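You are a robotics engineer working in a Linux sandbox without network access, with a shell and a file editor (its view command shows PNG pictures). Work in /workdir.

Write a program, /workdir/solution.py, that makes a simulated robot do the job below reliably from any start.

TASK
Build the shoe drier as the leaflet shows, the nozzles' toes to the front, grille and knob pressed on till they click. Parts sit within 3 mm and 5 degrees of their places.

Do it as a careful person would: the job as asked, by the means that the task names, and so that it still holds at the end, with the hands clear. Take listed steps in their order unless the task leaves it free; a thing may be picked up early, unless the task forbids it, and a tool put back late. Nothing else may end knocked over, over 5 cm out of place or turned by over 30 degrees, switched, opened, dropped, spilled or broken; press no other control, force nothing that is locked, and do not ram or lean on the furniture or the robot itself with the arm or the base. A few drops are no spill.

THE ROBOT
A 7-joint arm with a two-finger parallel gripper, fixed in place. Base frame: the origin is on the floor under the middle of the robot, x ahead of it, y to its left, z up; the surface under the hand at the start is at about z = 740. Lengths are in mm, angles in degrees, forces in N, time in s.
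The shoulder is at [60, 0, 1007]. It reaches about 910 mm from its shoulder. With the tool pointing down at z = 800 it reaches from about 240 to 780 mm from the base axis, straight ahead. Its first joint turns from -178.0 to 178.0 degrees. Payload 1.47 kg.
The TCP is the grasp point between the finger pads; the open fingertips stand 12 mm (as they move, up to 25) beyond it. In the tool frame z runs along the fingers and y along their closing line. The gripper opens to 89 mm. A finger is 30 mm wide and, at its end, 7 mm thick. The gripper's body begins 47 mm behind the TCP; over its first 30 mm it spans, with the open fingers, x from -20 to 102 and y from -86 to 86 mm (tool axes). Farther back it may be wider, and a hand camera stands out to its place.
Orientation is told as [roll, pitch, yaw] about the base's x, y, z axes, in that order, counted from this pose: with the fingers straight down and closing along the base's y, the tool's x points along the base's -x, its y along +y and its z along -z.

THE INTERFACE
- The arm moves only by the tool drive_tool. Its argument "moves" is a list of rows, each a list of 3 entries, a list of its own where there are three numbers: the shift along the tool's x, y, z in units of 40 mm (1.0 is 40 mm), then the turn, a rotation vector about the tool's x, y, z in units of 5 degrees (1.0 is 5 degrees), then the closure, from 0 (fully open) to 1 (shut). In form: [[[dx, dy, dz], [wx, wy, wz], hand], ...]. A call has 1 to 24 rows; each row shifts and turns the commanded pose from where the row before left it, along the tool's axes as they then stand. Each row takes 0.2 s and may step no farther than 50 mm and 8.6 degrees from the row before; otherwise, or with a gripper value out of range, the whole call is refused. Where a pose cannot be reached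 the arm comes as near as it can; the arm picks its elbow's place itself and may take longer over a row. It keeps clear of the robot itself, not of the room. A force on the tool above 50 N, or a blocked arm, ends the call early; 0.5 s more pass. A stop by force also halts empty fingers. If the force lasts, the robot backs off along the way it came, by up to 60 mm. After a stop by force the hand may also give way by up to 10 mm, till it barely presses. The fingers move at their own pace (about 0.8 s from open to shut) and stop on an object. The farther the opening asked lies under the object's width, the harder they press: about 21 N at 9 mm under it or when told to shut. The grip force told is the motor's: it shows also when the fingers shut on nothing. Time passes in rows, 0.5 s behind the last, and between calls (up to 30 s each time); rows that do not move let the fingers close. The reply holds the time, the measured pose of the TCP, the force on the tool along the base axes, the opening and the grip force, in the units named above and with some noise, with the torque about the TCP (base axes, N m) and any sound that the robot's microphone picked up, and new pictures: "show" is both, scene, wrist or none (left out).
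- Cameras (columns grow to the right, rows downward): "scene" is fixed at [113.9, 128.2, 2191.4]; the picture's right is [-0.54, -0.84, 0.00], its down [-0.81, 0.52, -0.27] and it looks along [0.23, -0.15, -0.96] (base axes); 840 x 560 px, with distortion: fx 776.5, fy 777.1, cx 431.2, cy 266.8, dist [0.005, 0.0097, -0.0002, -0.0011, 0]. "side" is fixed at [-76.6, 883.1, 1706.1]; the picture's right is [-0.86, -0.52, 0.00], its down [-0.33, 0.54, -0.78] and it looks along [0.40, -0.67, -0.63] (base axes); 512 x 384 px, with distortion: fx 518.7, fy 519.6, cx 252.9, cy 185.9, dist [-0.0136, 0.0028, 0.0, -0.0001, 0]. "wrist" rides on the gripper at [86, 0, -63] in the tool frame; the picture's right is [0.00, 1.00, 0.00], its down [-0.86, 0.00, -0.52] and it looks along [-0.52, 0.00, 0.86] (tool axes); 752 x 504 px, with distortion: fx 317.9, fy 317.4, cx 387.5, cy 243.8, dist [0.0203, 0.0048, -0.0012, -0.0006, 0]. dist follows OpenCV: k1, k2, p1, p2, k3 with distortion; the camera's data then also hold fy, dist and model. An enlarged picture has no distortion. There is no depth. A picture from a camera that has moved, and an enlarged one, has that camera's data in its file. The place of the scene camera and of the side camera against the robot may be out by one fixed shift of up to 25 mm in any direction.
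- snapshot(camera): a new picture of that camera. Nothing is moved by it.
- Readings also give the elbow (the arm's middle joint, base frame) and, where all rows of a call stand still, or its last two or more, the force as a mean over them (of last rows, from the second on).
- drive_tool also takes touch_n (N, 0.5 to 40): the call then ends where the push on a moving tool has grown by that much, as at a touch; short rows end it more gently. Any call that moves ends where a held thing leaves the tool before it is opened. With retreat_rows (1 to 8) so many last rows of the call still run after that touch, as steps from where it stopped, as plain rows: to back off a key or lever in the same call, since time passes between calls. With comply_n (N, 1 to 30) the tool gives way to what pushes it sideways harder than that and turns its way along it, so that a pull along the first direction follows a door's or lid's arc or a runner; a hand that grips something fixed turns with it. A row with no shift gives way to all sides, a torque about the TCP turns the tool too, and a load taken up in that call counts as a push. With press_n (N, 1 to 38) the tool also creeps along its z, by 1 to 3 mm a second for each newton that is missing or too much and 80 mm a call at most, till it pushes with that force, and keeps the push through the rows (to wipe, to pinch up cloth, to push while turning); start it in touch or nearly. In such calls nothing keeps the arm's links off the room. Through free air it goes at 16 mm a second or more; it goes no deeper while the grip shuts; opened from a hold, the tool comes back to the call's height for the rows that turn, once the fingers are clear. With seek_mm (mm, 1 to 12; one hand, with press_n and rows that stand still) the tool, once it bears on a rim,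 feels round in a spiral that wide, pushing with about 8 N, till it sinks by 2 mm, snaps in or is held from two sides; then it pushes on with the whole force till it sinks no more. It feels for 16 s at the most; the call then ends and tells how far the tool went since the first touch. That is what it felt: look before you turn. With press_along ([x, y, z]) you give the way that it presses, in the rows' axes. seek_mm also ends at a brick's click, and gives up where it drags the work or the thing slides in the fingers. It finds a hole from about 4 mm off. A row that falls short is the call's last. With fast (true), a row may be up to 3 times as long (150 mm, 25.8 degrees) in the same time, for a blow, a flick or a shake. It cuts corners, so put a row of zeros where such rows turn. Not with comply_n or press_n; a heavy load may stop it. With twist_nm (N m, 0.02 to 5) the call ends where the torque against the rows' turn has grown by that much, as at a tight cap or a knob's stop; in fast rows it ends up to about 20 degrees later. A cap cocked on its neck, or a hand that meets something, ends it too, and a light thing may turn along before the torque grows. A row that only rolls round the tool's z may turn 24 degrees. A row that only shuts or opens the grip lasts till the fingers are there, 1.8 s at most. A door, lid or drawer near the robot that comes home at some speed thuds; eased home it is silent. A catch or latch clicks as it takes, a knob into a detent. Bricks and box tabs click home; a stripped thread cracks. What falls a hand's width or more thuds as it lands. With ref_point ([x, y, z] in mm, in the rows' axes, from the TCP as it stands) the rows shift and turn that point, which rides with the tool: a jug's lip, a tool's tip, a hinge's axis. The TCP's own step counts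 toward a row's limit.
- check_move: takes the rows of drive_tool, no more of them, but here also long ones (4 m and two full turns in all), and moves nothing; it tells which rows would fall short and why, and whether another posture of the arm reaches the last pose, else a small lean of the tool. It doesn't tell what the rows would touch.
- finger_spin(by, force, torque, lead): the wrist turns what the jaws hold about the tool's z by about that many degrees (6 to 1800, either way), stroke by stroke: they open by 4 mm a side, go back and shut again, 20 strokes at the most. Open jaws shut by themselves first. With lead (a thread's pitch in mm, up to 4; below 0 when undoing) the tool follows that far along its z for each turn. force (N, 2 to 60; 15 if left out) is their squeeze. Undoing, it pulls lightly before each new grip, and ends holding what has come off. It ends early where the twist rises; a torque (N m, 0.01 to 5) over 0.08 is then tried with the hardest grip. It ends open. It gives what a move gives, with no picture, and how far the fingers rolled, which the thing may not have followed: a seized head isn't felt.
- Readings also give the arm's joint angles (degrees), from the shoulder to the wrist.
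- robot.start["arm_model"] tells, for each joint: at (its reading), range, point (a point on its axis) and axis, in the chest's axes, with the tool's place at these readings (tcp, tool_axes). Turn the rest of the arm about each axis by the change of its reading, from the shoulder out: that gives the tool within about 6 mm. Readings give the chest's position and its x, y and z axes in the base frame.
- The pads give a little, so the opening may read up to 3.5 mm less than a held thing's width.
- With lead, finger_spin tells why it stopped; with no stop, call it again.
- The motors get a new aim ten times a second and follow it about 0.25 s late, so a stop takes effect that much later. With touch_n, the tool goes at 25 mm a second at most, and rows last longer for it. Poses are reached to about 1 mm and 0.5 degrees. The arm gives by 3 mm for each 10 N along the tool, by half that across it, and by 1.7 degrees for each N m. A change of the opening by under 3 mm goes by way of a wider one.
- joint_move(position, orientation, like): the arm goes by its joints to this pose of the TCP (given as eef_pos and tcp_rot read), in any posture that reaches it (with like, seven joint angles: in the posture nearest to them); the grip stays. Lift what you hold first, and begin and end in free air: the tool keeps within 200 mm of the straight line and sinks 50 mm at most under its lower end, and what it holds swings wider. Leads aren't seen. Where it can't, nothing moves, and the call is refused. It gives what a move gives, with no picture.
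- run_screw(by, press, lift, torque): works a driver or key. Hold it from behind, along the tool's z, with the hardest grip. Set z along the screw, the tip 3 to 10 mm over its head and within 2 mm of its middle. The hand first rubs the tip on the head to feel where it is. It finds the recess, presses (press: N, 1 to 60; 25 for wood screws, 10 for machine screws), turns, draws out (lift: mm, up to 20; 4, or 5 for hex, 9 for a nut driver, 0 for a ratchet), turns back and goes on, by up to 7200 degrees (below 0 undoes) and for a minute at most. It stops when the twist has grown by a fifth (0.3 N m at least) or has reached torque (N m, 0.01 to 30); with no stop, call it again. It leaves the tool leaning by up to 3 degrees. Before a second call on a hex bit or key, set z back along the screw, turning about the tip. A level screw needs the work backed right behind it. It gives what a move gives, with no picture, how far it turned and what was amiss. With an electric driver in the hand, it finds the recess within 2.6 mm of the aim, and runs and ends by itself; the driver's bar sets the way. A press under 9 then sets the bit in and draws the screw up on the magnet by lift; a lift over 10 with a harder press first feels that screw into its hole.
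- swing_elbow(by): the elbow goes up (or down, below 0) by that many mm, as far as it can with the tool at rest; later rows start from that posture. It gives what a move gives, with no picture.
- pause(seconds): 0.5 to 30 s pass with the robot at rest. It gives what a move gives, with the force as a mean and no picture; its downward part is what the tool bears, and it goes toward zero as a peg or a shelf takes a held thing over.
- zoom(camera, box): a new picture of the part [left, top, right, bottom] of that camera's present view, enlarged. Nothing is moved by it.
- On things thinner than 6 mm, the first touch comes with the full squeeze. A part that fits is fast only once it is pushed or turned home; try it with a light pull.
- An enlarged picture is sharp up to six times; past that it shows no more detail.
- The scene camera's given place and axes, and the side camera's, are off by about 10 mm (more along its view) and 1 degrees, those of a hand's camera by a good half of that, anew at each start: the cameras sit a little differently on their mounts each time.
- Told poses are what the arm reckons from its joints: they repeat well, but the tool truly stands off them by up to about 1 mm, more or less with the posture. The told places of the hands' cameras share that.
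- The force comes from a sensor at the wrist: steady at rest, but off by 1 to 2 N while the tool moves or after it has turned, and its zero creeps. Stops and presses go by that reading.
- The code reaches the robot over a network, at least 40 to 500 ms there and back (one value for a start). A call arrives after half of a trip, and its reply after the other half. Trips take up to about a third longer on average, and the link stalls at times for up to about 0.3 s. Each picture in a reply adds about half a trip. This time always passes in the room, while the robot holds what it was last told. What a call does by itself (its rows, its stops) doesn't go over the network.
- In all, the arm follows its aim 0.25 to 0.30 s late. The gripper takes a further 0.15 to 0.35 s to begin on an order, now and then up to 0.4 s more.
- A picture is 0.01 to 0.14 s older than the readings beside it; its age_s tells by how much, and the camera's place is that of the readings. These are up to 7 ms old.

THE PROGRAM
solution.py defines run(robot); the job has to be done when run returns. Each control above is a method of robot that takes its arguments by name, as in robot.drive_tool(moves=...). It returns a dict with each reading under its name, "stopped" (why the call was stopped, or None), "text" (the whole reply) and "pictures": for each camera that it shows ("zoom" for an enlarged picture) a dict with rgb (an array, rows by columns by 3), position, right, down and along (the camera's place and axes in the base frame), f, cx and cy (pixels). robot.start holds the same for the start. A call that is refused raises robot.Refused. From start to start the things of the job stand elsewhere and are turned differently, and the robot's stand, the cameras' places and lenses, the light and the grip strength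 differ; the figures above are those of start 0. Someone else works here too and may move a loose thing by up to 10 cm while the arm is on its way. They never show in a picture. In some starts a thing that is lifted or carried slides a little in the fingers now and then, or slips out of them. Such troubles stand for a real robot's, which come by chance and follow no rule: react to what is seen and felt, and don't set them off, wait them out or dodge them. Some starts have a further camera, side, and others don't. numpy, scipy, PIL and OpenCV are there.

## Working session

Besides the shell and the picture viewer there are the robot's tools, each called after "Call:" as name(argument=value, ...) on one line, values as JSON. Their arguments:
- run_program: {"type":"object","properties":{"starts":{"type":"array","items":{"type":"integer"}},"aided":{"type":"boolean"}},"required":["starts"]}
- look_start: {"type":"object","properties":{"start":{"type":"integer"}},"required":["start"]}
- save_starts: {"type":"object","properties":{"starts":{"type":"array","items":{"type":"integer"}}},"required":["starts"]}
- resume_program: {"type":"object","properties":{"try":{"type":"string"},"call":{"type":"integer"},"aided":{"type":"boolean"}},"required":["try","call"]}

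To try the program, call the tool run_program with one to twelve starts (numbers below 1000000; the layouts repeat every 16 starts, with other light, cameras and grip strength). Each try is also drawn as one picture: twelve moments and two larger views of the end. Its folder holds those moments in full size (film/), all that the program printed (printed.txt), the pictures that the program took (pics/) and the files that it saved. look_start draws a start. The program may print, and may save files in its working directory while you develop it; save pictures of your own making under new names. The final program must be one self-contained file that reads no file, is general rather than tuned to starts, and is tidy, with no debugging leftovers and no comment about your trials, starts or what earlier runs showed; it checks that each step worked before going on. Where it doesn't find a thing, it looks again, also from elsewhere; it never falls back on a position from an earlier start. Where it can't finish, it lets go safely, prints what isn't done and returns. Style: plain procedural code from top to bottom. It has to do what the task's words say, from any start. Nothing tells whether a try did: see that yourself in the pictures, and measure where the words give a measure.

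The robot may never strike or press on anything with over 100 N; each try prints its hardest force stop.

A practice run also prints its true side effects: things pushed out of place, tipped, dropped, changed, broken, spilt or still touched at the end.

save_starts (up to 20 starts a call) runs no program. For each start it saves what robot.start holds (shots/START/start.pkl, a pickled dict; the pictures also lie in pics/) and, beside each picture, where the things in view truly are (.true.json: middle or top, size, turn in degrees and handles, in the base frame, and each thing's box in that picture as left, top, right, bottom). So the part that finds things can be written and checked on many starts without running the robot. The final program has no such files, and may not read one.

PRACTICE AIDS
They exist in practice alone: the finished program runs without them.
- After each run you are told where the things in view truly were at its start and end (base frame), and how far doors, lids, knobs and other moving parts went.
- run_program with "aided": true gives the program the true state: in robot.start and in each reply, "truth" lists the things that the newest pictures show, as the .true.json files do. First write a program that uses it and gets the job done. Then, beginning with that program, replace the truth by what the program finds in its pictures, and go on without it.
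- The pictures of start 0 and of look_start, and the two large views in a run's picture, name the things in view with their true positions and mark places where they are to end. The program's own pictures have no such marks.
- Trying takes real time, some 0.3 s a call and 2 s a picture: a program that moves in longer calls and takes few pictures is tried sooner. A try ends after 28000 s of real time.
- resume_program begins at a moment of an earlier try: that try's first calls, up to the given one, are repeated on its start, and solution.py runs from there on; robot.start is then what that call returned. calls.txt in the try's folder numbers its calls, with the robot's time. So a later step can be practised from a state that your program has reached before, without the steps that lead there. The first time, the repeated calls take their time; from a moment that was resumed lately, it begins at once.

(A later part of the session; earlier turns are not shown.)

Call:
run_program(starts=[9000,9001,9002,9003,9004,9005,9006,9007,9008,9009,9010,9011])

```text
start 9000: the program ran to its end; ended at 903 s after 571 calls; force stops 0; side effects: none; picture: runs/041_start9000/film.png
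truly, at the start (base frame, mm): drip collar middle [397.0, 494.0, 748.0], turned 75.0 degrees; air tube middle [470.0, 414.0, 792.0], turned 1.0 degrees; nozzle middle [400.0, -175.0, 784.0], turned -90.0 degrees; drip collar middle [370.0, 381.0, 758.0], turned -57.0 degrees; air tube middle [634.0, 251.0, 792.0], turned -83.0 degrees; nozzle middle [400.0, -285.0, 784.0], turned -90.0 degrees; drip collar middle [499.0, 499.0, 748.0], turned 61.0 degrees; air tube middle [652.0, 375.0, 792.0], turned 158.0 degrees; riser tube middle [516.0, -341.0, 782.0], turned -154.0 degrees; nozzle middle [515.0, -175.0, 784.0], turned -90.0 degrees; drip collar middle [612.0, 492.0, 748.0], turned -118.0 degrees; air tube middle [657.0, 305.0, 792.0], turned 85.0 degrees; riser tube middle [624.0, -272.0, 782.0], turned 9.0 degrees; nozzle middle [515.0, -285.0, 784.0], turned -90.0 degrees; charcoal cartridge middle [338.0, -235.0, 772.0], turned -91.0 degrees; charcoal cartridge middle [429.0, -118.0, 772.0], turned 34.0 degrees
truly, at the end (base frame, mm): drip collar middle [598.0, -60.0, 803.0], turned -30.0 degrees; air tube middle [598.0, 160.0, 845.0], turned -29.0 degrees; nozzle middle [496.0, -60.0, 906.0], turned -90.0 degrees; drip collar middle [597.0, 160.0, 803.0], turned -101.0 degrees; air tube middle [507.0, -60.0, 845.0], turned -128.0 degrees; nozzle middle [586.0, -61.0, 956.0], turned -89.0 degrees; drip collar middle [507.0, 161.0, 803.0], turned 31.0 degrees; air tube middle [508.0, 160.0, 845.0], turned 144.0 degrees; riser tube middle [598.0, -60.0, 905.0], turned -79.0 degrees; nozzle middle [496.0, 160.0, 906.0], turned -89.0 degrees; drip collar middle [506.0, -60.0, 803.0], turned -178.0 degrees; air tube middle [597.0, -59.0, 845.0], turned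 40.0 degrees; riser tube middle [598.0, 160.0, 905.0], turned 54.0 degrees; nozzle middle [586.0, 160.0, 956.0], turned -89.0 degrees; charcoal cartridge middle [517.0, 96.0, 817.0], turned 1.0 degrees; charcoal cartridge middle [516.0, 4.0, 817.0], turned -11.0 degrees
The shoe drier is built.

start 9001: the program ran to its end; ended at 905 s after 599 calls; force stops 0; side effects: none; picture: runs/041_start9001/film.png
truly, at the start (base frame, mm): drip collar middle [377.0, 360.0, 758.0], turned -90.0 degrees; air tube middle [632.0, 192.0, 792.0], turned 63.0 degrees; nozzle middle [400.0, -225.0, 784.0], turned -90.0 degrees; drip collar middle [377.0, 272.0, 758.0], turned -90.0 degrees; air tube middle [408.0, 428.0, 782.0], turned -106.0 degrees; nozzle middle [400.0, -335.0, 784.0], turned -90.0 degrees; drip collar middle [673.0, 266.0, 758.0], turned 49.0 degrees; air tube middle [591.0, 271.0, 792.0], turned -103.0 degrees; riser tube middle [519.0, -408.0, 782.0], turned 151.0 degrees; nozzle middle [515.0, -225.0, 784.0], turned -90.0 degrees; drip collar middle [498.0, 261.0, 758.0], turned 153.0 degrees; air tube middle [616.0, 390.0, 792.0], turned -108.0 degrees; riser tube middle [587.0, -212.0, 782.0], turned 164.0 degrees; nozzle middle [515.0, -335.0, 784.0], turned -90.0 degrees; charcoal cartridge middle [521.0, 186.0, 772.0], turned 104.0 degrees; charcoal cartridge middle [633.0, -267.0, 772.0], turned -119.0 degrees
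truly, at the end (base frame, mm): drip collar middle [507.0, 110.0, 803.0], turned -165.0 degrees; air tube middle [597.0, -110.0, 845.0], turned 33.0 degrees; nozzle middle [495.0, -110.0, 906.0], turned -90.0 degrees; drip collar middle [597.0, 111.0, 803.0], turned -120.0 degrees; air tube middle [506.0, -110.0, 845.0], turned -167.0 degrees; nozzle middle [585.0, -109.0, 956.0], turned -89.0 degrees; drip collar middle [597.0, -109.0, 803.0], turned 37.0 degrees; air tube middle [596.0, 110.0, 845.0], turned -119.0 degrees; riser tube middle [596.0, 111.0, 905.0], turned -149.0 degrees; nozzle middle [495.0, 111.0, 906.0], turned -91.0 degrees; drip collar middle [507.0, -110.0, 803.0], turned 19.0 degrees; air tube middle [507.0, 110.0, 845.0], turned -122.0 degrees; riser tube middle [597.0, -109.0, 905.0], turned 119.0 degrees; nozzle middle [585.0, 111.0, 956.0], turned -91.0 degrees; charcoal cartridge middle [516.0, -45.0, 817.0], turned 12.0 degrees; charcoal cartridge middle [515.0, 47.0, 817.0], turned -90.0 degrees
The shoe drier is built.

start 9002: the program ran to its end; ended at 896 s after 603 calls; force stops 0; side effects: none; picture: runs/041_start9002/film.png
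truly, at the start (base frame, mm): drip collar middle [642.0, 318.0, 758.0], turned -172.0 degrees; air tube middle [379.0, 373.0, 792.0], turned -72.0 degrees; nozzle middle [400.0, -225.0, 784.0], turned -90.0 degrees; drip collar middle [339.0, 282.0, 758.0], turned -69.0 degrees; air tube middle [720.0, 246.0, 782.0], turned 178.0 degrees; nozzle middle [400.0, -335.0, 784.0], turned -90.0 degrees; drip collar middle [401.0, 444.0, 748.0], turned 27.0 degrees; air tube middle [330.0, -7.0, 792.0], turned -178.0 degrees; riser tube middle [460.0, -475.0, 758.0], turned 173.0 degrees; nozzle middle [515.0, -225.0, 784.0], turned -90.0 degrees; drip collar middle [545.0, 254.0, 758.0], turned -114.0 degrees; air tube middle [629.0, 186.0, 792.0], turned -111.0 degrees; riser tube middle [670.0, -383.0, 782.0], turned 159.0 degrees; nozzle middle [515.0, -335.0, 784.0], turned -90.0 degrees; charcoal cartridge middle [309.0, -88.0, 762.0], turned 34.0 degrees; charcoal cartridge middle [442.0, -275.0, 772.0], turned 104.0 degrees
truly, at the end (base frame, mm): drip collar middle [597.0, -110.0, 803.0], turned 157.0 degrees; air tube middle [596.0, -110.0, 845.0], turned -132.0 degrees; nozzle middle [496.0, -110.0, 906.0], turned -90.0 degrees; drip collar middle [507.0, 111.0, 803.0], turned -23.0 degrees; air tube middle [507.0, -109.0, 845.0], turned 73.0 degrees; nozzle middle [584.0, -110.0, 956.0], turned -91.0 degrees; drip collar middle [507.0, -110.0, 803.0], turned -130.0 degrees; air tube middle [597.0, 110.0, 845.0], turned -163.0 degrees; riser tube middle [596.0, -110.0, 905.0], turned -47.0 degrees; nozzle middle [496.0, 110.0, 906.0], turned -90.0 degrees; drip collar middle [597.0, 111.0, 803.0], turned -129.0 degrees; air tube middle [508.0, 110.0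, 845.0], turned -126.0 degrees; riser tube middle [597.0, 110.0, 905.0], turned -160.0 degrees; nozzle middle [585.0, 110.0, 956.0], turned -90.0 degrees; charcoal cartridge middle [516.0, 46.0, 817.0], turned 95.0 degrees; charcoal cartridge middle [516.0, -46.0, 817.0], turned 148.0 degrees
The shoe drier is built.

start 9003: the program ran to its end; ended at 828 s after 591 calls; force stops 0; side effects: none; picture: runs/041_start9003/film.png
truly, at the start (base frame, mm): drip collar middle [448.0, 487.0, 748.0], turned -22.0 degrees; air tube middle [438.0, 344.0, 792.0], turned -174.0 degrees; nozzle middle [400.0, -175.0, 784.0], turned -90.0 degrees; drip collar middle [353.0, 384.0, 758.0], turned -54.0 degrees; air tube middle [359.0, 530.0, 757.0], turned 176.0 degrees; nozzle middle [400.0, -285.0, 784.0], turned -90.0 degrees; drip collar middle [351.0, 241.0, 758.0], turned -102.0 degrees; air tube middle [554.0, 339.0, 792.0], turned -180.0 degrees; riser tube middle [399.0, -100.0, 782.0], turned -159.0 degrees; nozzle middle [498.0, -180.0, 783.0], turned 129.0 degrees; drip collar middle [623.0, 390.0, 758.0], turned -158.0 degrees; air tube middle [545.0, 522.0, 758.0], turned 177.0 degrees; riser tube middle [660.0, -334.0, 782.0], turned 145.0 degrees; nozzle middle [515.0, -285.0, 784.0], turned -90.0 degrees; charcoal cartridge middle [315.0, -18.0, 762.0], turned -49.0 degrees; charcoal cartridge middle [711.0, -201.0, 762.0], turned 86.0 degrees
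truly, at the end (base frame, mm): drip collar middle [508.0, -60.0, 803.0], turned -172.0 degrees; air tube middle [508.0, 161.0, 845.0], turned 156.0 degrees; nozzle middle [496.0, 161.0, 906.0], turned -90.0 degrees; drip collar middle [598.0, -60.0, 803.0], turned -100.0 degrees; air tube middle [597.0, 161.0, 845.0], turned -178.0 degrees; nozzle middle [586.0, 161.0, 956.0], turned -90.0 degrees; drip collar middle [507.0, 161.0, 803.0], turned -57.0 degrees; air tube middle [507.0, -60.0, 845.0], turned 149.0 degrees; riser tube middle [598.0, -59.0, 905.0], turned -143.0 degrees; nozzle middle [586.0, -59.0, 956.0], turned -89.0 degrees; drip collar middle [598.0, 160.0, 803.0], turned -158.0 degrees; air tube middle [598.0, -59.0, 845.0], turned 134.0 degrees; riser tube middle [598.0, 161.0, 905.0], turned -170.0 degrees; nozzle middle [496.0, -60.0, 906.0], turned -91.0 degrees; charcoal cartridge middle [517.0, 4.0, 817.0], turned -49.0 degrees; charcoal cartridge middle [516.0, 96.0, 817.0], turned 116.0 degrees
The shoe drier is built.

start 9004: the program ran to its end; ended at 1015 s after 601 calls; force stops 0; side effects: none; picture: runs/041_start9004/film.png
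truly, at the start (base frame, mm): drip collar middle [512.0, 496.0, 748.0], turned -98.0 degrees; air tube middle [652.0, 445.0, 792.0], turned 83.0 degrees; nozzle middle [400.0, -175.0, 784.0], turned -90.0 degrees; drip collar middle [351.0, 269.0, 758.0], turned -144.0 degrees; air tube middle [666.0, 360.0, 792.0], turned -131.0 degrees; nozzle middle [400.0, -285.0, 784.0], turned -90.0 degrees; drip collar middle [368.0, 430.0, 758.0], turned -152.0 degrees; air tube middle [636.0, 274.0, 792.0], turned -19.0 degrees; riser tube middle [539.0, -354.0, 782.0], turned 36.0 degrees; nozzle middle [515.0, -175.0, 784.0], turned -90.0 degrees; drip collar middle [465.0, 290.0, 758.0], turned 24.0 degrees; air tube middle [583.0, 425.0, 792.0], turned 138.0 degrees; riser tube middle [745.0, -265.0, 758.0], turned 90.0 degrees; nozzle middle [515.0, -285.0, 784.0], turned -90.0 degrees; charcoal cartridge middle [341.0, -112.0, 772.0], turned -13.0 degrees; charcoal cartridge middle [399.0, -20.0, 772.0], turned 15.0 degrees
truly, at the end (base frame, mm): drip collar middle [507.0, -60.0, 803.0], turned -143.0 degrees; air tube middle [508.0, -60.0, 845.0], turned 38.0 degrees; nozzle middle [496.0, -60.0, 906.0], turned -90.0 degrees; drip collar middle [598.0, 160.0, 803.0], turned -174.0 degrees; air tube middle [507.0, 161.0, 845.0], turned -146.0 degrees; nozzle middle [585.0, -60.0, 956.0], turned -90.0 degrees; drip collar middle [508.0, 160.0, 803.0], turned -152.0 degrees; air tube middle [597.0, 161.0, 845.0], turned -34.0 degrees; riser tube middle [598.0, 161.0, 905.0], turned 81.0 degrees; nozzle middle [496.0, 161.0, 906.0], turned -89.0 degrees; drip collar middle [598.0, -60.0, 803.0], turned -21.0 degrees; air tube middle [596.0, -60.0, 845.0],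 turned 92.0 degrees; riser tube middle [596.0, -60.0, 905.0], turned -121.0 degrees; nozzle middle [586.0, 161.0, 956.0], turned -90.0 degrees; charcoal cartridge middle [517.0, 5.0, 817.0], turned 1.0 degrees; charcoal cartridge middle [517.0, 97.0, 817.0], turned 30.0 degrees
The shoe drier is built.

start 9005: the program ran to its end; ended at 921 s after 604 calls; force stops 0; side effects: none; picture: runs/041_start9005/film.png
truly, at the start (base frame, mm): drip collar middle [340.0, 422.0, 758.0], turned -8.0 degrees; air tube middle [420.0, 509.0, 782.0], turned 31.0 degrees; nozzle middle [400.0, -175.0, 784.0], turned -90.0 degrees; drip collar middle [377.0, 322.0, 758.0], turned -90.0 degrees; air tube middle [467.0, 439.0, 792.0], turned 171.0 degrees; nozzle middle [400.0, -285.0, 784.0], turned -90.0 degrees; drip collar middle [472.0, 355.0, 758.0], turned 132.0 degrees; air tube middle [610.0, 428.0, 792.0], turned 176.0 degrees; riser tube middle [512.0, -357.0, 782.0], turned 102.0 degrees; nozzle middle [515.0, -175.0, 784.0], turned -90.0 degrees; drip collar middle [683.0, 359.0, 756.0], turned 35.0 degrees; air tube middle [547.0, 258.0, 792.0], turned 165.0 degrees; riser tube middle [410.0, -68.0, 782.0], turned -160.0 degrees; nozzle middle [515.0, -285.0, 784.0], turned -90.0 degrees; charcoal cartridge middle [315.0, -206.0, 762.0], turned -159.0 degrees; charcoal cartridge middle [458.0, -221.0, 772.0], turned -85.0 degrees
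truly, at the end (base frame, mm): drip collar middle [507.0, 160.0, 803.0], turned -38.0 degrees; air tube middle [507.0, 160.0, 845.0], turned -14.0 degrees; nozzle middle [496.0, -60.0, 906.0], turned -90.0 degrees; drip collar middle [597.0, 161.0, 803.0], turned -90.0 degrees; air tube middle [596.0, 161.0, 845.0], turned 141.0 degrees; nozzle middle [587.0, -60.0, 956.0], turned -90.0 degrees; drip collar middle [598.0, -60.0, 803.0], turned 101.0 degrees; air tube middle [507.0, -60.0, 845.0], turned 116.0 degrees; riser tube middle [596.0, 160.0, 905.0], turned 162.0 degrees; nozzle middle [495.0, 161.0, 906.0], turned -90.0 degrees; drip collar middle [508.0, -60.0, 803.0], turned 78.0 degrees; air tube middle [598.0, -60.0, 845.0], turned 135.0 degrees; riser tube middle [598.0, -61.0, 905.0], turned -115.0 degrees; nozzle middle [584.0, 160.0, 956.0], turned -90.0 degrees; charcoal cartridge middle [515.0, 97.0, 817.0], turned -130.0 degrees; charcoal cartridge middle [516.0, 5.0, 817.0], turned 4.0 degrees
The shoe drier is built.

start 9006: the program ran to its end; ended at 899 s after 596 calls; force stops 0; side effects: none; picture: runs/041_start9006/film.png
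truly, at the start (base frame, mm): drip collar middle [393.0, 365.0, 757.0], turned 176.0 degrees; air tube middle [628.0, 221.0, 792.0], turned 179.0 degrees; nozzle middle [400.0, -275.0, 784.0], turned -90.0 degrees; drip collar middle [322.0, 240.0, 757.0], turned -20.0 degrees; air tube middle [525.0, 224.0, 792.0], turned 119.0 degrees; nozzle middle [400.0, -385.0, 784.0], turned -90.0 degrees; drip collar middle [643.0, 332.0, 758.0], turned -115.0 degrees; air tube middle [521.0, 405.0, 757.0], turned 0.0 degrees; riser tube middle [641.0, -423.0, 782.0], turned -8.0 degrees; nozzle middle [515.0, -275.0, 784.0], turned -90.0 degrees; drip collar middle [607.0, 148.0, 758.0], turned 109.0 degrees; air tube middle [328.0, 102.0, 792.0], turned 84.0 degrees; riser tube middle [707.0, -350.0, 772.0], turned -114.0 degrees; nozzle middle [515.0, -385.0, 784.0], turned -90.0 degrees; charcoal cartridge middle [443.0, 151.0, 772.0], turned -76.0 degrees; charcoal cartridge middle [430.0, -332.0, 772.0], turned -162.0 degrees
truly, at the end (base frame, mm): drip collar middle [598.0, -160.0, 803.0], turned 52.0 degrees; air tube middle [507.0, -160.0, 845.0], turned 149.0 degrees; nozzle middle [496.0, -160.0, 906.0], turned -89.0 degrees; drip collar middle [507.0, 60.0, 803.0], turned -79.0 degrees; air tube middle [598.0, -160.0, 845.0], turned 75.0 degrees; nozzle middle [587.0, -160.0, 956.0], turned -90.0 degrees; drip collar middle [597.0, 61.0, 803.0], turned -129.0 degrees; air tube middle [597.0, 60.0, 845.0], turned 27.0 degrees; riser tube middle [598.0, -160.0, 905.0], turned 7.0 degrees; nozzle middle [496.0, 61.0, 906.0], turned -91.0 degrees; drip collar middle [507.0, -160.0, 803.0], turned -26.0 degrees; air tube middle [508.0, 61.0, 845.0], turned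 70.0 degrees; riser tube middle [598.0, 60.0, 905.0], turned -84.0 degrees; nozzle middle [586.0, 60.0, 956.0], turned -90.0 degrees; charcoal cartridge middle [516.0, -3.0, 817.0], turned -91.0 degrees; charcoal cartridge middle [517.0, -96.0, 817.0], turned -88.0 degrees
The shoe drier is built.

start 9007: the program ran to its end; ended at 1116 s after 651 calls; force stops 0; side effects: none; picture: runs/041_start9007/film.png
truly, at the start (base frame, mm): drip collar middle [432.0, 444.0, 758.0], turned 24.0 degrees; air tube middle [716.0, 510.0, 757.0], turned -4.0 degrees; nozzle middle [450.0, -175.0, 784.0], turned -90.0 degrees; drip collar middle [624.0, 376.0, 758.0], turned -2.0 degrees; air tube middle [555.0, 307.0, 792.0], turned -171.0 degrees; nozzle middle [450.0, -285.0, 784.0], turned -90.0 degrees; drip collar middle [745.0, 321.0, 754.0], turned 84.0 degrees; air tube middle [461.0, 338.0, 792.0], turned 96.0 degrees; riser tube middle [707.0, -197.0, 782.0], turned -119.0 degrees; nozzle middle [565.0, -175.0, 784.0], turned -90.0 degrees; drip collar middle [526.0, 415.0, 758.0], turned 18.0 degrees; air tube middle [633.0, 307.0, 792.0], turned 116.0 degrees; riser tube middle [703.0, -264.0, 782.0], turned 125.0 degrees; nozzle middle [565.0, -285.0, 784.0], turned -90.0 degrees; charcoal cartridge middle [383.0, -291.0, 772.0], turned 44.0 degrees; charcoal cartridge middle [407.0, -129.0, 772.0], turned -9.0 degrees
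truly, at the end (base frame, mm): drip collar middle [648.0, -60.0, 803.0], turned -51.0 degrees; air tube middle [647.0, 161.0, 845.0], turned -44.0 degrees; nozzle middle [546.0, -60.0, 906.0], turned -90.0 degrees; drip collar middle [558.0, 160.0, 803.0], turned -2.0 degrees; air tube middle [557.0, 160.0, 845.0], turned 174.0 degrees; nozzle middle [636.0, -59.0, 956.0], turned -90.0 degrees; drip collar middle [557.0, -60.0, 803.0], turned 169.0 degrees; air tube middle [558.0, -60.0, 845.0], turned 51.0 degrees; riser tube middle [647.0, 160.0, 905.0], turned -43.0 degrees; nozzle middle [545.0, 160.0, 906.0], turned -90.0 degrees; drip collar middle [647.0, 161.0, 803.0], turned -12.0 degrees; air tube middle [648.0, -60.0, 845.0], turned 83.0 degrees; riser tube middle [648.0, -60.0, 905.0], turned 148.0 degrees; nozzle middle [635.0, 160.0, 956.0], turned -90.0 degrees; charcoal cartridge middle [566.0, 4.0, 817.0], turned 44.0 degrees; charcoal cartridge middle [566.0, 97.0, 817.0], turned 49.0 degrees
The shoe drier is built.

start 9008: the program ran to its end; ended at 1155 s after 697 calls; force stops 0; side effects: none; picture: runs/041_start9008/film.png
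truly, at the start (base frame, mm): drip collar middle [733.0, 285.0, 756.0], turned 9.0 degrees; air tube middle [575.0, 411.0, 757.0], turned -1.0 degrees; nozzle middle [450.0, -275.0, 784.0], turned -90.0 degrees; drip collar middle [418.0, 317.0, 758.0], turned -79.0 degrees; air tube middle [505.0, 394.0, 782.0], turned -96.0 degrees; nozzle middle [450.0, -385.0, 784.0], turned -90.0 degrees; drip collar middle [666.0, 383.0, 753.0], turned -148.0 degrees; air tube middle [602.0, 203.0, 792.0], turned 100.0 degrees; riser tube middle [710.0, -290.0, 782.0], turned -137.0 degrees; nozzle middle [565.0, -275.0, 784.0], turned -90.0 degrees; drip collar middle [522.0, 177.0, 758.0], turned -14.0 degrees; air tube middle [417.0, 244.0, 792.0], turned 149.0 degrees; riser tube middle [440.0, -483.0, 772.0], turned 128.0 degrees; nozzle middle [565.0, -385.0, 784.0], turned -90.0 degrees; charcoal cartridge middle [358.0, -288.0, 762.0], turned -28.0 degrees; charcoal cartridge middle [456.0, -102.0, 772.0], turned 51.0 degrees
truly, at the end (base frame, mm): drip collar middle [557.0, -160.0, 803.0], turned -77.0 degrees; air tube middle [557.0, -160.0, 845.0], turned -60.0 degrees; nozzle middle [545.0, -160.0, 906.0], turned -90.0 degrees; drip collar middle [648.0, 60.0, 803.0], turned -140.0 degrees; air tube middle [647.0, 61.0, 845.0], turned -141.0 degrees; nozzle middle [635.0, -160.0, 956.0], turned -90.0 degrees; drip collar middle [556.0, 60.0, 803.0], turned 95.0 degrees; air tube middle [557.0, 60.0, 845.0], turned 85.0 degrees; riser tube middle [648.0, -160.0, 905.0], turned -121.0 degrees; nozzle middle [545.0, 61.0, 906.0], turned -92.0 degrees; drip collar middle [647.0, -160.0, 803.0], turned -105.0 degrees; air tube middle [648.0, -160.0, 845.0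], turned 103.0 degrees; riser tube middle [646.0, 60.0, 905.0], turned 169.0 degrees; nozzle middle [635.0, 60.0, 956.0], turned -88.0 degrees; charcoal cartridge middle [567.0, -95.0, 817.0], turned -12.0 degrees; charcoal cartridge middle [566.0, -4.0, 817.0], turned 57.0 degrees
The shoe drier is built.

start 9009: the program ran to its end; ended at 922 s after 599 calls; force stops 0; side effects: none; picture: runs/041_start9009/film.png
truly, at the start (base frame, mm): drip collar middle [430.0, 537.0, 748.0], turned -139.0 degrees; air tube middle [587.0, 504.0, 792.0], turned 149.0 degrees; nozzle middle [350.0, -125.0, 784.0], turned -90.0 degrees; drip collar middle [298.0, 443.0, 758.0], turned 67.0 degrees; air tube middle [313.0, 371.0, 792.0], turned -3.0 degrees; nozzle middle [350.0, -235.0, 784.0], turned -90.0 degrees; drip collar middle [572.0, 434.0, 758.0], turned -2.0 degrees; air tube middle [406.0, 433.0, 792.0], turned -33.0 degrees; riser tube middle [463.0, -326.0, 772.0], turned -169.0 degrees; nozzle middle [465.0, -125.0, 784.0], turned -90.0 degrees; drip collar middle [646.0, 396.0, 754.0], turned 13.0 degrees; air tube middle [345.0, 531.0, 782.0], turned -103.0 degrees; riser tube middle [589.0, -105.0, 782.0], turned -89.0 degrees; nozzle middle [465.0, -235.0, 784.0], turned -90.0 degrees; charcoal cartridge middle [281.0, -134.0, 772.0], turned -170.0 degrees; charcoal cartridge middle [285.0, -175.0, 772.0], turned 27.0 degrees
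truly, at the end (base frame, mm): drip collar middle [458.0, -10.0, 803.0], turned -170.0 degrees; air tube middle [457.0, -10.0, 845.0], turned 119.0 degrees; nozzle middle [446.0, -10.0, 906.0], turned -90.0 degrees; drip collar middle [547.0, 211.0, 803.0], turned -8.0 degrees; air tube middle [547.0, -10.0, 845.0], turned -63.0 degrees; nozzle middle [535.0, -10.0, 956.0], turned -89.0 degrees; drip collar middle [548.0, -10.0, 803.0], turned -77.0 degrees; air tube middle [457.0, 210.0, 845.0], turned -48.0 degrees; riser tube middle [546.0, -10.0, 905.0], turned -124.0 degrees; nozzle middle [446.0, 210.0, 906.0], turned -90.0 degrees; drip collar middle [458.0, 210.0, 803.0], turned 70.0 degrees; air tube middle [546.0, 210.0, 845.0], turned -134.0 degrees; riser tube middle [546.0, 210.0, 905.0], turned -45.0 degrees; nozzle middle [534.0, 210.0, 956.0], turned -89.0 degrees; charcoal cartridge middle [466.0, 146.0, 817.0], turned -175.0 degrees; charcoal cartridge middle [467.0, 54.0, 817.0], turned -5.0 degrees
The shoe drier is built.

start 9010: the program ran to its end; ended at 995 s after 643 calls; force stops 0; side effects: none; picture: runs/041_start9010/film.png
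truly, at the start (base frame, mm): drip collar middle [474.0, 485.0, 758.0], turned -168.0 degrees; air tube middle [735.0, 315.0, 792.0], turned -158.0 degrees; nozzle middle [479.0, -113.0, 783.0], turned 152.0 degrees; drip collar middle [622.0, 550.0, 748.0], turned -143.0 degrees; air tube middle [552.0, 296.0, 792.0], turned 80.0 degrees; nozzle middle [500.0, -235.0, 784.0], turned -90.0 degrees; drip collar middle [725.0, 480.0, 758.0], turned -115.0 degrees; air tube middle [655.0, 296.0, 792.0], turned -92.0 degrees; riser tube middle [722.0, -149.0, 782.0], turned -21.0 degrees; nozzle middle [572.0, -143.0, 769.0], turned 153.0 degrees; drip collar middle [553.0, 392.0, 758.0], turned 160.0 degrees; air tube middle [429.0, 359.0, 792.0], turned 158.0 degrees; riser tube middle [458.0, -303.0, 782.0], turned -57.0 degrees; nozzle middle [615.0, -235.0, 784.0], turned -90.0 degrees; charcoal cartridge middle [769.0, 89.0, 772.0], turned -95.0 degrees; charcoal cartridge middle [454.0, 0.0, 772.0], turned -33.0 degrees
truly, at the end (base frame, mm): drip collar middle [698.0, 210.0, 803.0], turned -167.0 degrees; air tube middle [607.0, 210.0, 845.0], turned -179.0 degrees; nozzle middle [686.0, 211.0, 956.0], turned -91.0 degrees; drip collar middle [608.0, 210.0, 803.0], turned 111.0 degrees; air tube middle [698.0, -10.0, 845.0], turned 50.0 degrees; nozzle middle [596.0, -10.0, 906.0], turned -91.0 degrees; drip collar middle [607.0, -10.0, 803.0], turned -56.0 degrees; air tube middle [607.0, -11.0, 845.0], turned -152.0 degrees; riser tube middle [698.0, 210.0, 905.0], turned 69.0 degrees; nozzle middle [687.0, -9.0, 956.0], turned -90.0 degrees; drip collar middle [698.0, -10.0, 803.0], turned 99.0 degrees; air tube middle [697.0, 211.0, 845.0], turned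 128.0 degrees; riser tube middle [698.0, -9.0, 905.0], turned -28.0 degrees; nozzle middle [596.0, 210.0, 906.0], turned -90.0 degrees; charcoal cartridge middle [617.0, 53.0, 817.0], turned -95.0 degrees; charcoal cartridge middle [617.0, 146.0, 817.0], turned -19.0 degrees
The shoe drier is built.

start 9011: the program ran to its end; ended at 788 s after 570 calls; force stops 0; side effects: none; picture: runs/041_start9011/film.png
truly, at the start (base frame, mm): drip collar middle [329.0, 401.0, 758.0], turned -158.0 degrees; air tube middle [372.0, 506.0, 782.0], turned 157.0 degrees; nozzle middle [400.0, -175.0, 784.0], turned -90.0 degrees; drip collar middle [363.0, 319.0, 758.0], turned 169.0 degrees; air tube middle [610.0, 243.0, 792.0], turned -5.0 degrees; nozzle middle [386.0, -268.0, 783.0], turned 117.0 degrees; drip collar middle [420.0, 421.0, 758.0], turned 58.0 degrees; air tube middle [469.0, 497.0, 782.0], turned -122.0 degrees; riser tube middle [612.0, -192.0, 782.0], turned -2.0 degrees; nozzle middle [515.0, -175.0, 784.0], turned -90.0 degrees; drip collar middle [589.0, 500.0, 748.0], turned 171.0 degrees; air tube middle [627.0, 382.0, 792.0], turned -168.0 degrees; riser tube middle [388.0, -430.0, 758.0], turned 176.0 degrees; nozzle middle [515.0, -285.0, 784.0], turned -90.0 degrees; charcoal cartridge middle [532.0, -224.0, 772.0], turned -156.0 degrees; charcoal cartridge middle [336.0, 151.0, 772.0], turned -178.0 degrees
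truly, at the end (base frame, mm): drip collar middle [598.0, -60.0, 803.0], turned 157.0 degrees; air tube middle [596.0, 161.0, 845.0], turned 112.0 degrees; nozzle middle [496.0, -60.0, 906.0], turned -90.0 degrees; drip collar middle [596.0, 160.0, 803.0], turned 170.0 degrees; air tube middle [507.0, -60.0, 845.0], turned -50.0 degrees; nozzle middle [585.0, -60.0, 956.0], turned -90.0 degrees; drip collar middle [507.0, 159.0, 803.0], turned 58.0 degrees; air tube middle [508.0, 160.0, 845.0], turned -152.0 degrees; riser tube middle [596.0, 161.0, 905.0], turned 28.0 degrees; nozzle middle [496.0, 160.0, 906.0], turned -89.0 degrees; drip collar middle [508.0, -60.0, 803.0], turned 127.0 degrees; air tube middle [598.0, -60.0, 845.0], turned 162.0 degrees; riser tube middle [598.0, -60.0, 905.0], turned 78.0 degrees; nozzle middle [585.0, 161.0, 956.0], turned -91.0 degrees; charcoal cartridge middle [516.0, 5.0, 817.0], turned -81.0 degrees; charcoal cartridge middle [516.0, 96.0, 817.0], turned 166.0 degrees
The shoe drier is built.
```

```bash
cd /workdir/dev && python v1.py 041
```

```text
041_start9000 grille 0.91 0.7mm 0.6deg dz -0.6 | knob 0.94 0.7mm 1.4deg dz -0.6 []
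041_start9001 grille 0.86 1.2mm 0.4deg dz 1.1 | knob 0.88 1.2mm 2.4deg dz 1.0 [('283', 4, 'zdjdzddjdz')]
041_start9002 grille 0.93 0.9mm 0.1deg dz 0.9 | knob 0.87 0.6mm 2.2deg dz 0.6 [('120', 3, 'zdjdzddddddddjdz')]
041_start9003 grille 0.94 0.2mm 0.6deg dz 0.1 | knob 0.88 0.2mm 2.2deg dz -0.2 []
041_start9004 grille 0.94 0.3mm 0.7deg dz 0.2 | knob 0.93 0.3mm 1.2deg dz -0.2 []
041_start9005 grille 0.93 0.1mm 0.6deg dz 0.1 | knob 0.90 0.3mm 2.4deg dz -0.2 [('207', 3, 'zdjdzddddddddjdz')]
041_start9006 grille 0.86 0.7mm 0.2deg dz 0.6 | knob 0.93 0.7mm 1.5deg dz 0.6 [('229', 4, 'zdjdzddddddddjjdz')]
041_start9007 grille 0.94 0.4mm 0.5deg dz -0.4 | knob 0.92 0.5mm 2.7deg dz -0.5 [('306', 4, 'zdjdzddddddddjdz'), ('467', 3, 'zdjdzdddddddddjjdz')]
041_start9008 grille 0.90 0.4mm 0.6deg dz 0.3 | knob 0.94 0.3mm 1.2deg dz 0.1 [('347', 4, 'zdddddzdjddddjdz'), ('600', 4, 'zdddddzdjddddjjdz')]
041_start9009 grille 0.87 0.4mm 1.1deg dz 0.2 | knob 0.90 0.5mm 1.3deg dz 0.1 []
041_start9010 grille 0.89 0.6mm 0.8deg dz 0.5 | knob 0.91 0.4mm 1.4deg dz 0.0 []
041_start9011 grille 0.90 0.5mm 0.2deg dz -0.3 | knob 0.90 0.6mm 1.8deg dz -0.4 []
```

View /workdir/dev/o1.png

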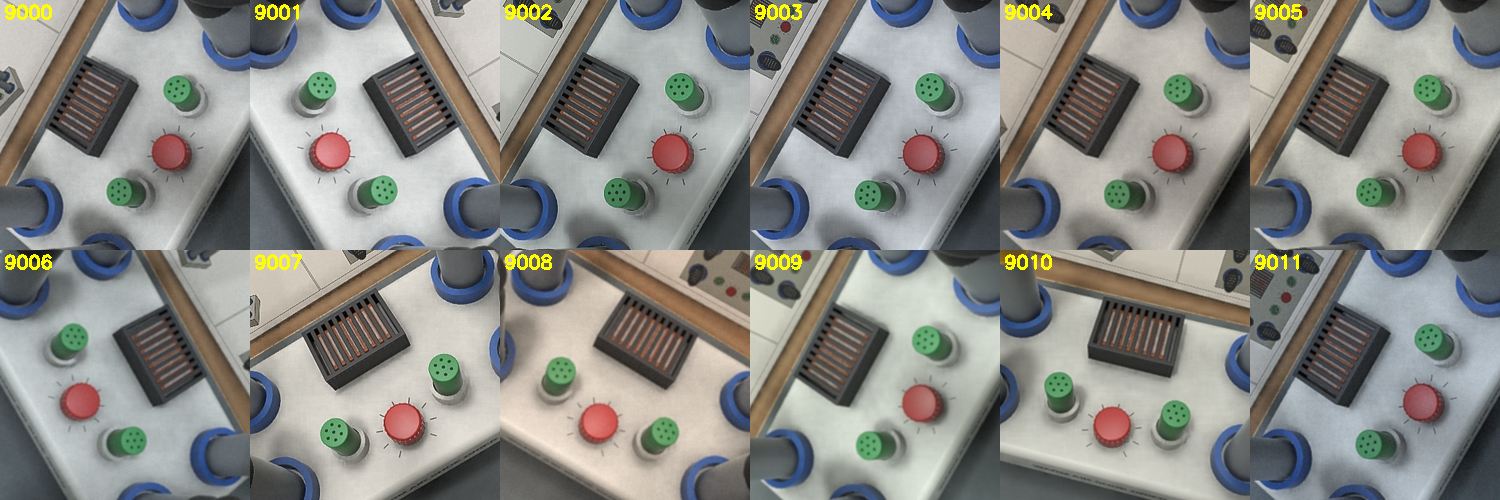

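View /workdir/dev/o2.png

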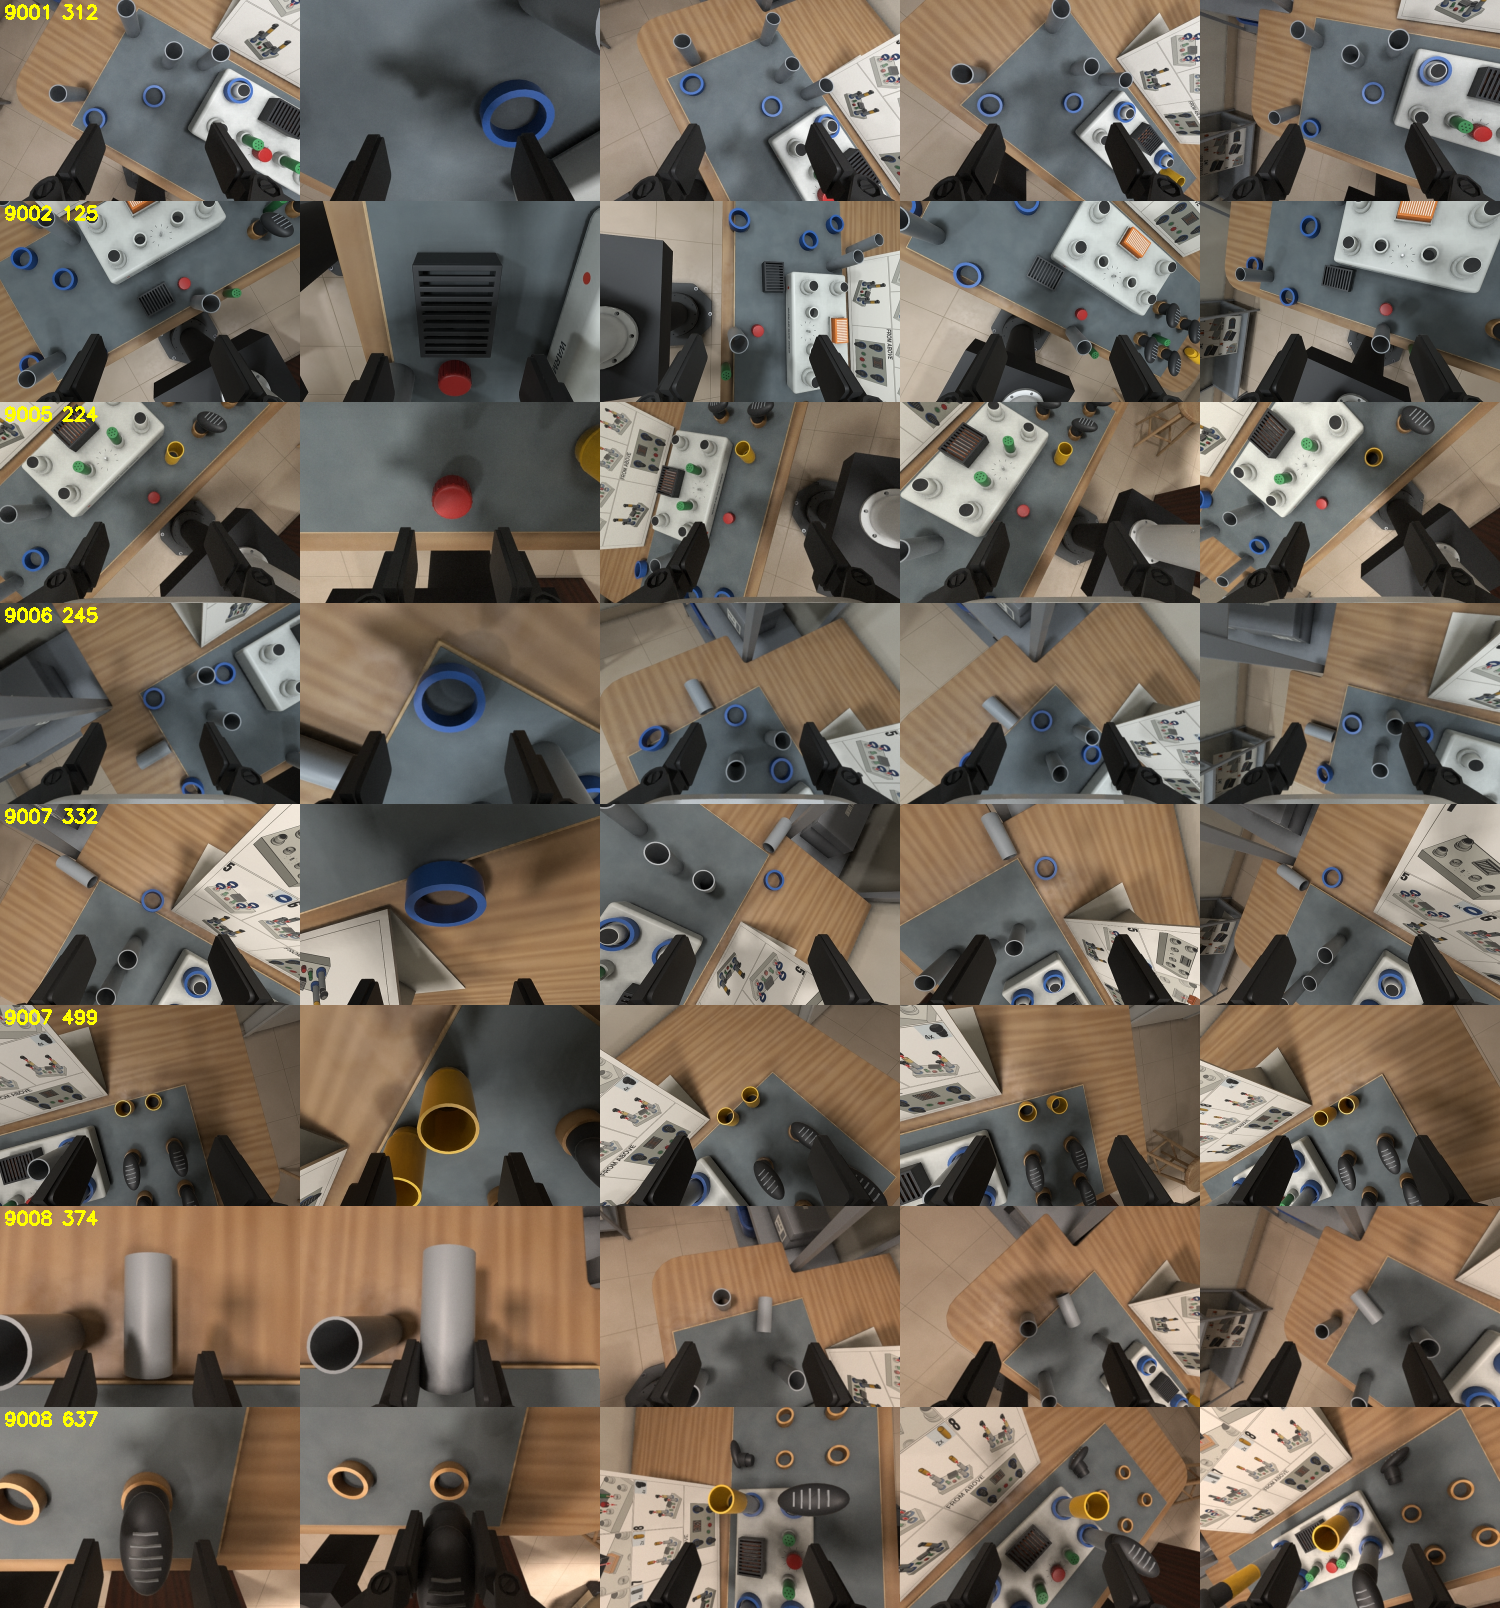

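```bash
cd /workdir && md5sum solution.py dev/final_041.py && ls | head -50 && ls -d tries/04* 2>/dev/null | head -30; sed -n 1,60p dev/v2.py; sed -n 1,80p dev/v1.py
```

```text
8e1ca45b9a2c03e899dd85a27d935ecd  solution.py
8e1ca45b9a2c03e899dd85a27d935ecd  dev/final_041.py
dev
pics
runs
shots
solution.py
src
src_019
src_023
src_024
src_034
src_041
start0
v
# python v2.py RUN picture-number kind : where the part was in the last close look, and where in the look-round after it
from off import *
import off
off.trace=lambda *a:None
def setup(d):
    Z=sorted(glob.glob(d+'/pics/*_zoom.png'),key=lambda f:int(os.path.basename(f).split('_')[0]))
    cell={'white':np.ones(3),'mount':np.eye(4),'tool':shift(400,0,1000),'parts':[],'held':None,'leaflet':shift(150,0,-10)@turn('y',-58)}
    it=iter(Z); off.take_view=lambda c,*a:as_view(c,load(next(it)),89); off.travel=off.swing_arm=lambda *a:True
    off.postures=lambda *a:[[0]]; off.raised=lambda *a:[0]
    assert find_base(cell) and calibrate(cell)
    return cell,Z
for arg in sys.argv[1:]:
    run,n,kind=arg.split(':'); cell,Z=setup('/workdir/runs/'+run)
    i=[int(os.path.basename(f).split('_')[0]) for f in Z].index(int(n))
    for k in KIT: KIT[k]=0
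    KIT[kind]=1 if kind in ('knob','filter','grille') else 4
    for name,fs in (('before',Z[i:i+2]),('after',Z[i+2:i+5])):
        cell['parts']=[]; views=[as_view(cell,load(f),89 if name=='after' else 60) for f in fs]; find_parts(cell,views,.6)
        print(run,kind,name,[(middle_of(kind,p['pose']).round().tolist(),round(p['pose'][2,2],2),[round(likeness(kind,p['pose'],[v],obstacles(cell,[p])),2) for v in views]) for p in cell['parts']])
# offline check of a run of the clean file: end poses of grille and knob, and the look-rounds in its calls
from off import *
import off
off.trace=lambda *a:None
crops=[]; ev=[]
for d in sorted(glob.glob(f'/workdir/runs/{sys.argv[1]}_*')):
    Z=sorted(glob.glob(d+'/pics/*_zoom.png'),key=lambda f:int(os.path.basename(f).split('_')[0]))
    cell={'white':np.ones(3),'mount':np.eye(4),'tool':shift(400,0,1000),'parts':[],'held':None,'leaflet':shift(150,0,-10)@turn('y',-58)}
    it=iter(Z); off.take_view=lambda c,*a:as_view(c,load(next(it)),89); off.travel=off.swing_arm=lambda *a:True
    off.postures=lambda *a:[[0]]; off.raised=lambda *a:[0]
    assert find_base(cell) and calibrate(cell)
    cell['parts']=[{'kind':s['kind'],'pose':seat_pose(cell,i),'place':i} for i,s in enumerate(SEATS)]
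    views=[as_view(cell,load(f),89) for f in Z[-3:]]; out=[]
    for i in (1,4):
        p=cell['parts'][i]; g=p['pose']; s,p['pose']=fitted(p['kind'],g,views,obstacles(cell,[p]),1.5)
        p['pose']=refine(p['kind'],p['pose'],views,(2,2,3,3,3,3),others=obstacles(cell,[p]))
        out.append(f"{p['kind']} {s:.2f} {offset(p,g)[0]:.1f}mm {offset(p,g)[1]:.1f}deg dz {(p['pose']-g)[2,3]:.1f}")
    v=views[0]; c=project(v,apply(cell['base'],(0,0,60))).astype(int); im=cv2.copyMakeBorder(cv2.imread(Z[-3]),125,125,125,125,0)[c[1]:c[1]+250,c[0]:c[0]+250].copy()
    cv2.putText(im,d.split('start')[1],(4,18),0,.6,(0,255,255),2); crops.append(im)
    calls=[l.split() for l in open(d+'/calls.txt') if l.split()[0].isdigit()]; zi=[i for i,c in enumerate(calls) if c[-1]=='zoom']
    F=[json.load(open(f[:-4]+'.json'))['f'] for f in Z]; full=[f<min(F)*1.02 for f in F]; assert len(zi)==len(Z)
    runs_=[]; i=17
    while i<len(Z):
        j=i
        while j<len(Z) and full[j]: j+=1
        if j-i>=3:
            runs_.append((calls[zi[i]][0],j-i,''.join(c[-1][0] for c in calls[zi[i-2]:zi[i]+1]))); ev.append((d,Z[i-2:i+3]))
        i=j+1
    print(os.path.basename(d),' | '.join(out),runs_)
cv2.imwrite('o1.png',np.vstack([np.hstack(crops[i:i+6]) for i in range(0,len(crops),6)]))
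rows=[]
for d,fs in ev:
    im=np.hstack([cv2.resize(cv2.imread(f),(300,201),interpolation=cv2.INTER_AREA) for f in fs]); cv2.putText(im,d.split('start')[1]+' '+os.path.basename(fs[0])[:3],(4,18),0,.6,(0,255,255),2); rows.append(im)
if rows: cv2.imwrite('o2.png',np.vstack(rows))
```

```bash
cd /workdir/dev && timeout 550 python v2.py 041_start9002:125:grille 041_start9005:224:knob 041_start9006:245:collar 041_start9007:332:collar 041_start9007:499:riser 2>&1 | tail -20
```

```text
041_start9002 grille before [([387.0, 80.0, 762.0], np.float64(1.0), [np.float64(0.94), np.float64(1.0)])]
041_start9002 grille after [([429.0, 139.0, 762.0], np.float64(1.0), [np.float64(0.83), np.float64(0.91), np.float64(0.9)])]
041_start9005 knob before [([372.0, 35.0, 759.0], np.float64(1.0), [np.float64(1.0), np.float64(0.97)])]
041_start9005 knob after [([422.0, 106.0, 759.0], np.float64(1.0), [np.float64(0.88), np.float64(1.0), np.float64(0.83)])]
041_start9006 collar before [([643.0, 332.0, 758.0], np.float64(1.0), [np.float64(1.0), np.float64(0.95)])]
041_start9006 collar after [([607.0, 147.0, 758.0], np.float64(1.0), [np.float64(0.91), np.float64(0.84), np.float64(0.89)]), ([576.0, 317.0, 758.0], np.float64(1.0), [np.float64(0.91), np.float64(0.88), np.float64(0.78)]), ([393.0, 364.0, 757.0], np.float64(0.93), [np.float64(0.93), np.float64(0.23), np.float64(0.82)])]
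041_start9007 collar before [([746.0, 321.0, 754.0], np.float64(0.97), [np.float64(0.8), np.float64(0.99)])]
041_start9007 collar after [([649.0, 161.0, 804.0], np.float64(1.0), [np.float64(0.86), np.float64(0.94), np.float64(0.95)]), ([771.0, 408.0, 749.0], np.float64(1.0), [np.float64(0.94), np.float64(0.91), np.float64(0.95)])]
041_start9007 riser before [([704.0, -263.0, 783.0], np.float64(1.0), [np.float64(0.92), np.float64(0.99)]), ([707.0, -196.0, 783.0], np.float64(1.0), [np.float64(0.9), np.float64(0.84)])]
041_start9007 riser after [([704.0, -263.0, 783.0], np.float64(1.0), [np.float64(0.96), np.float64(0.98), np.float64(0.91)]), ([707.0, -196.0, 783.0], np.float64(1.0), [np.float64(0.92), np.float64(0.96), np.float64(0.9)])]
```

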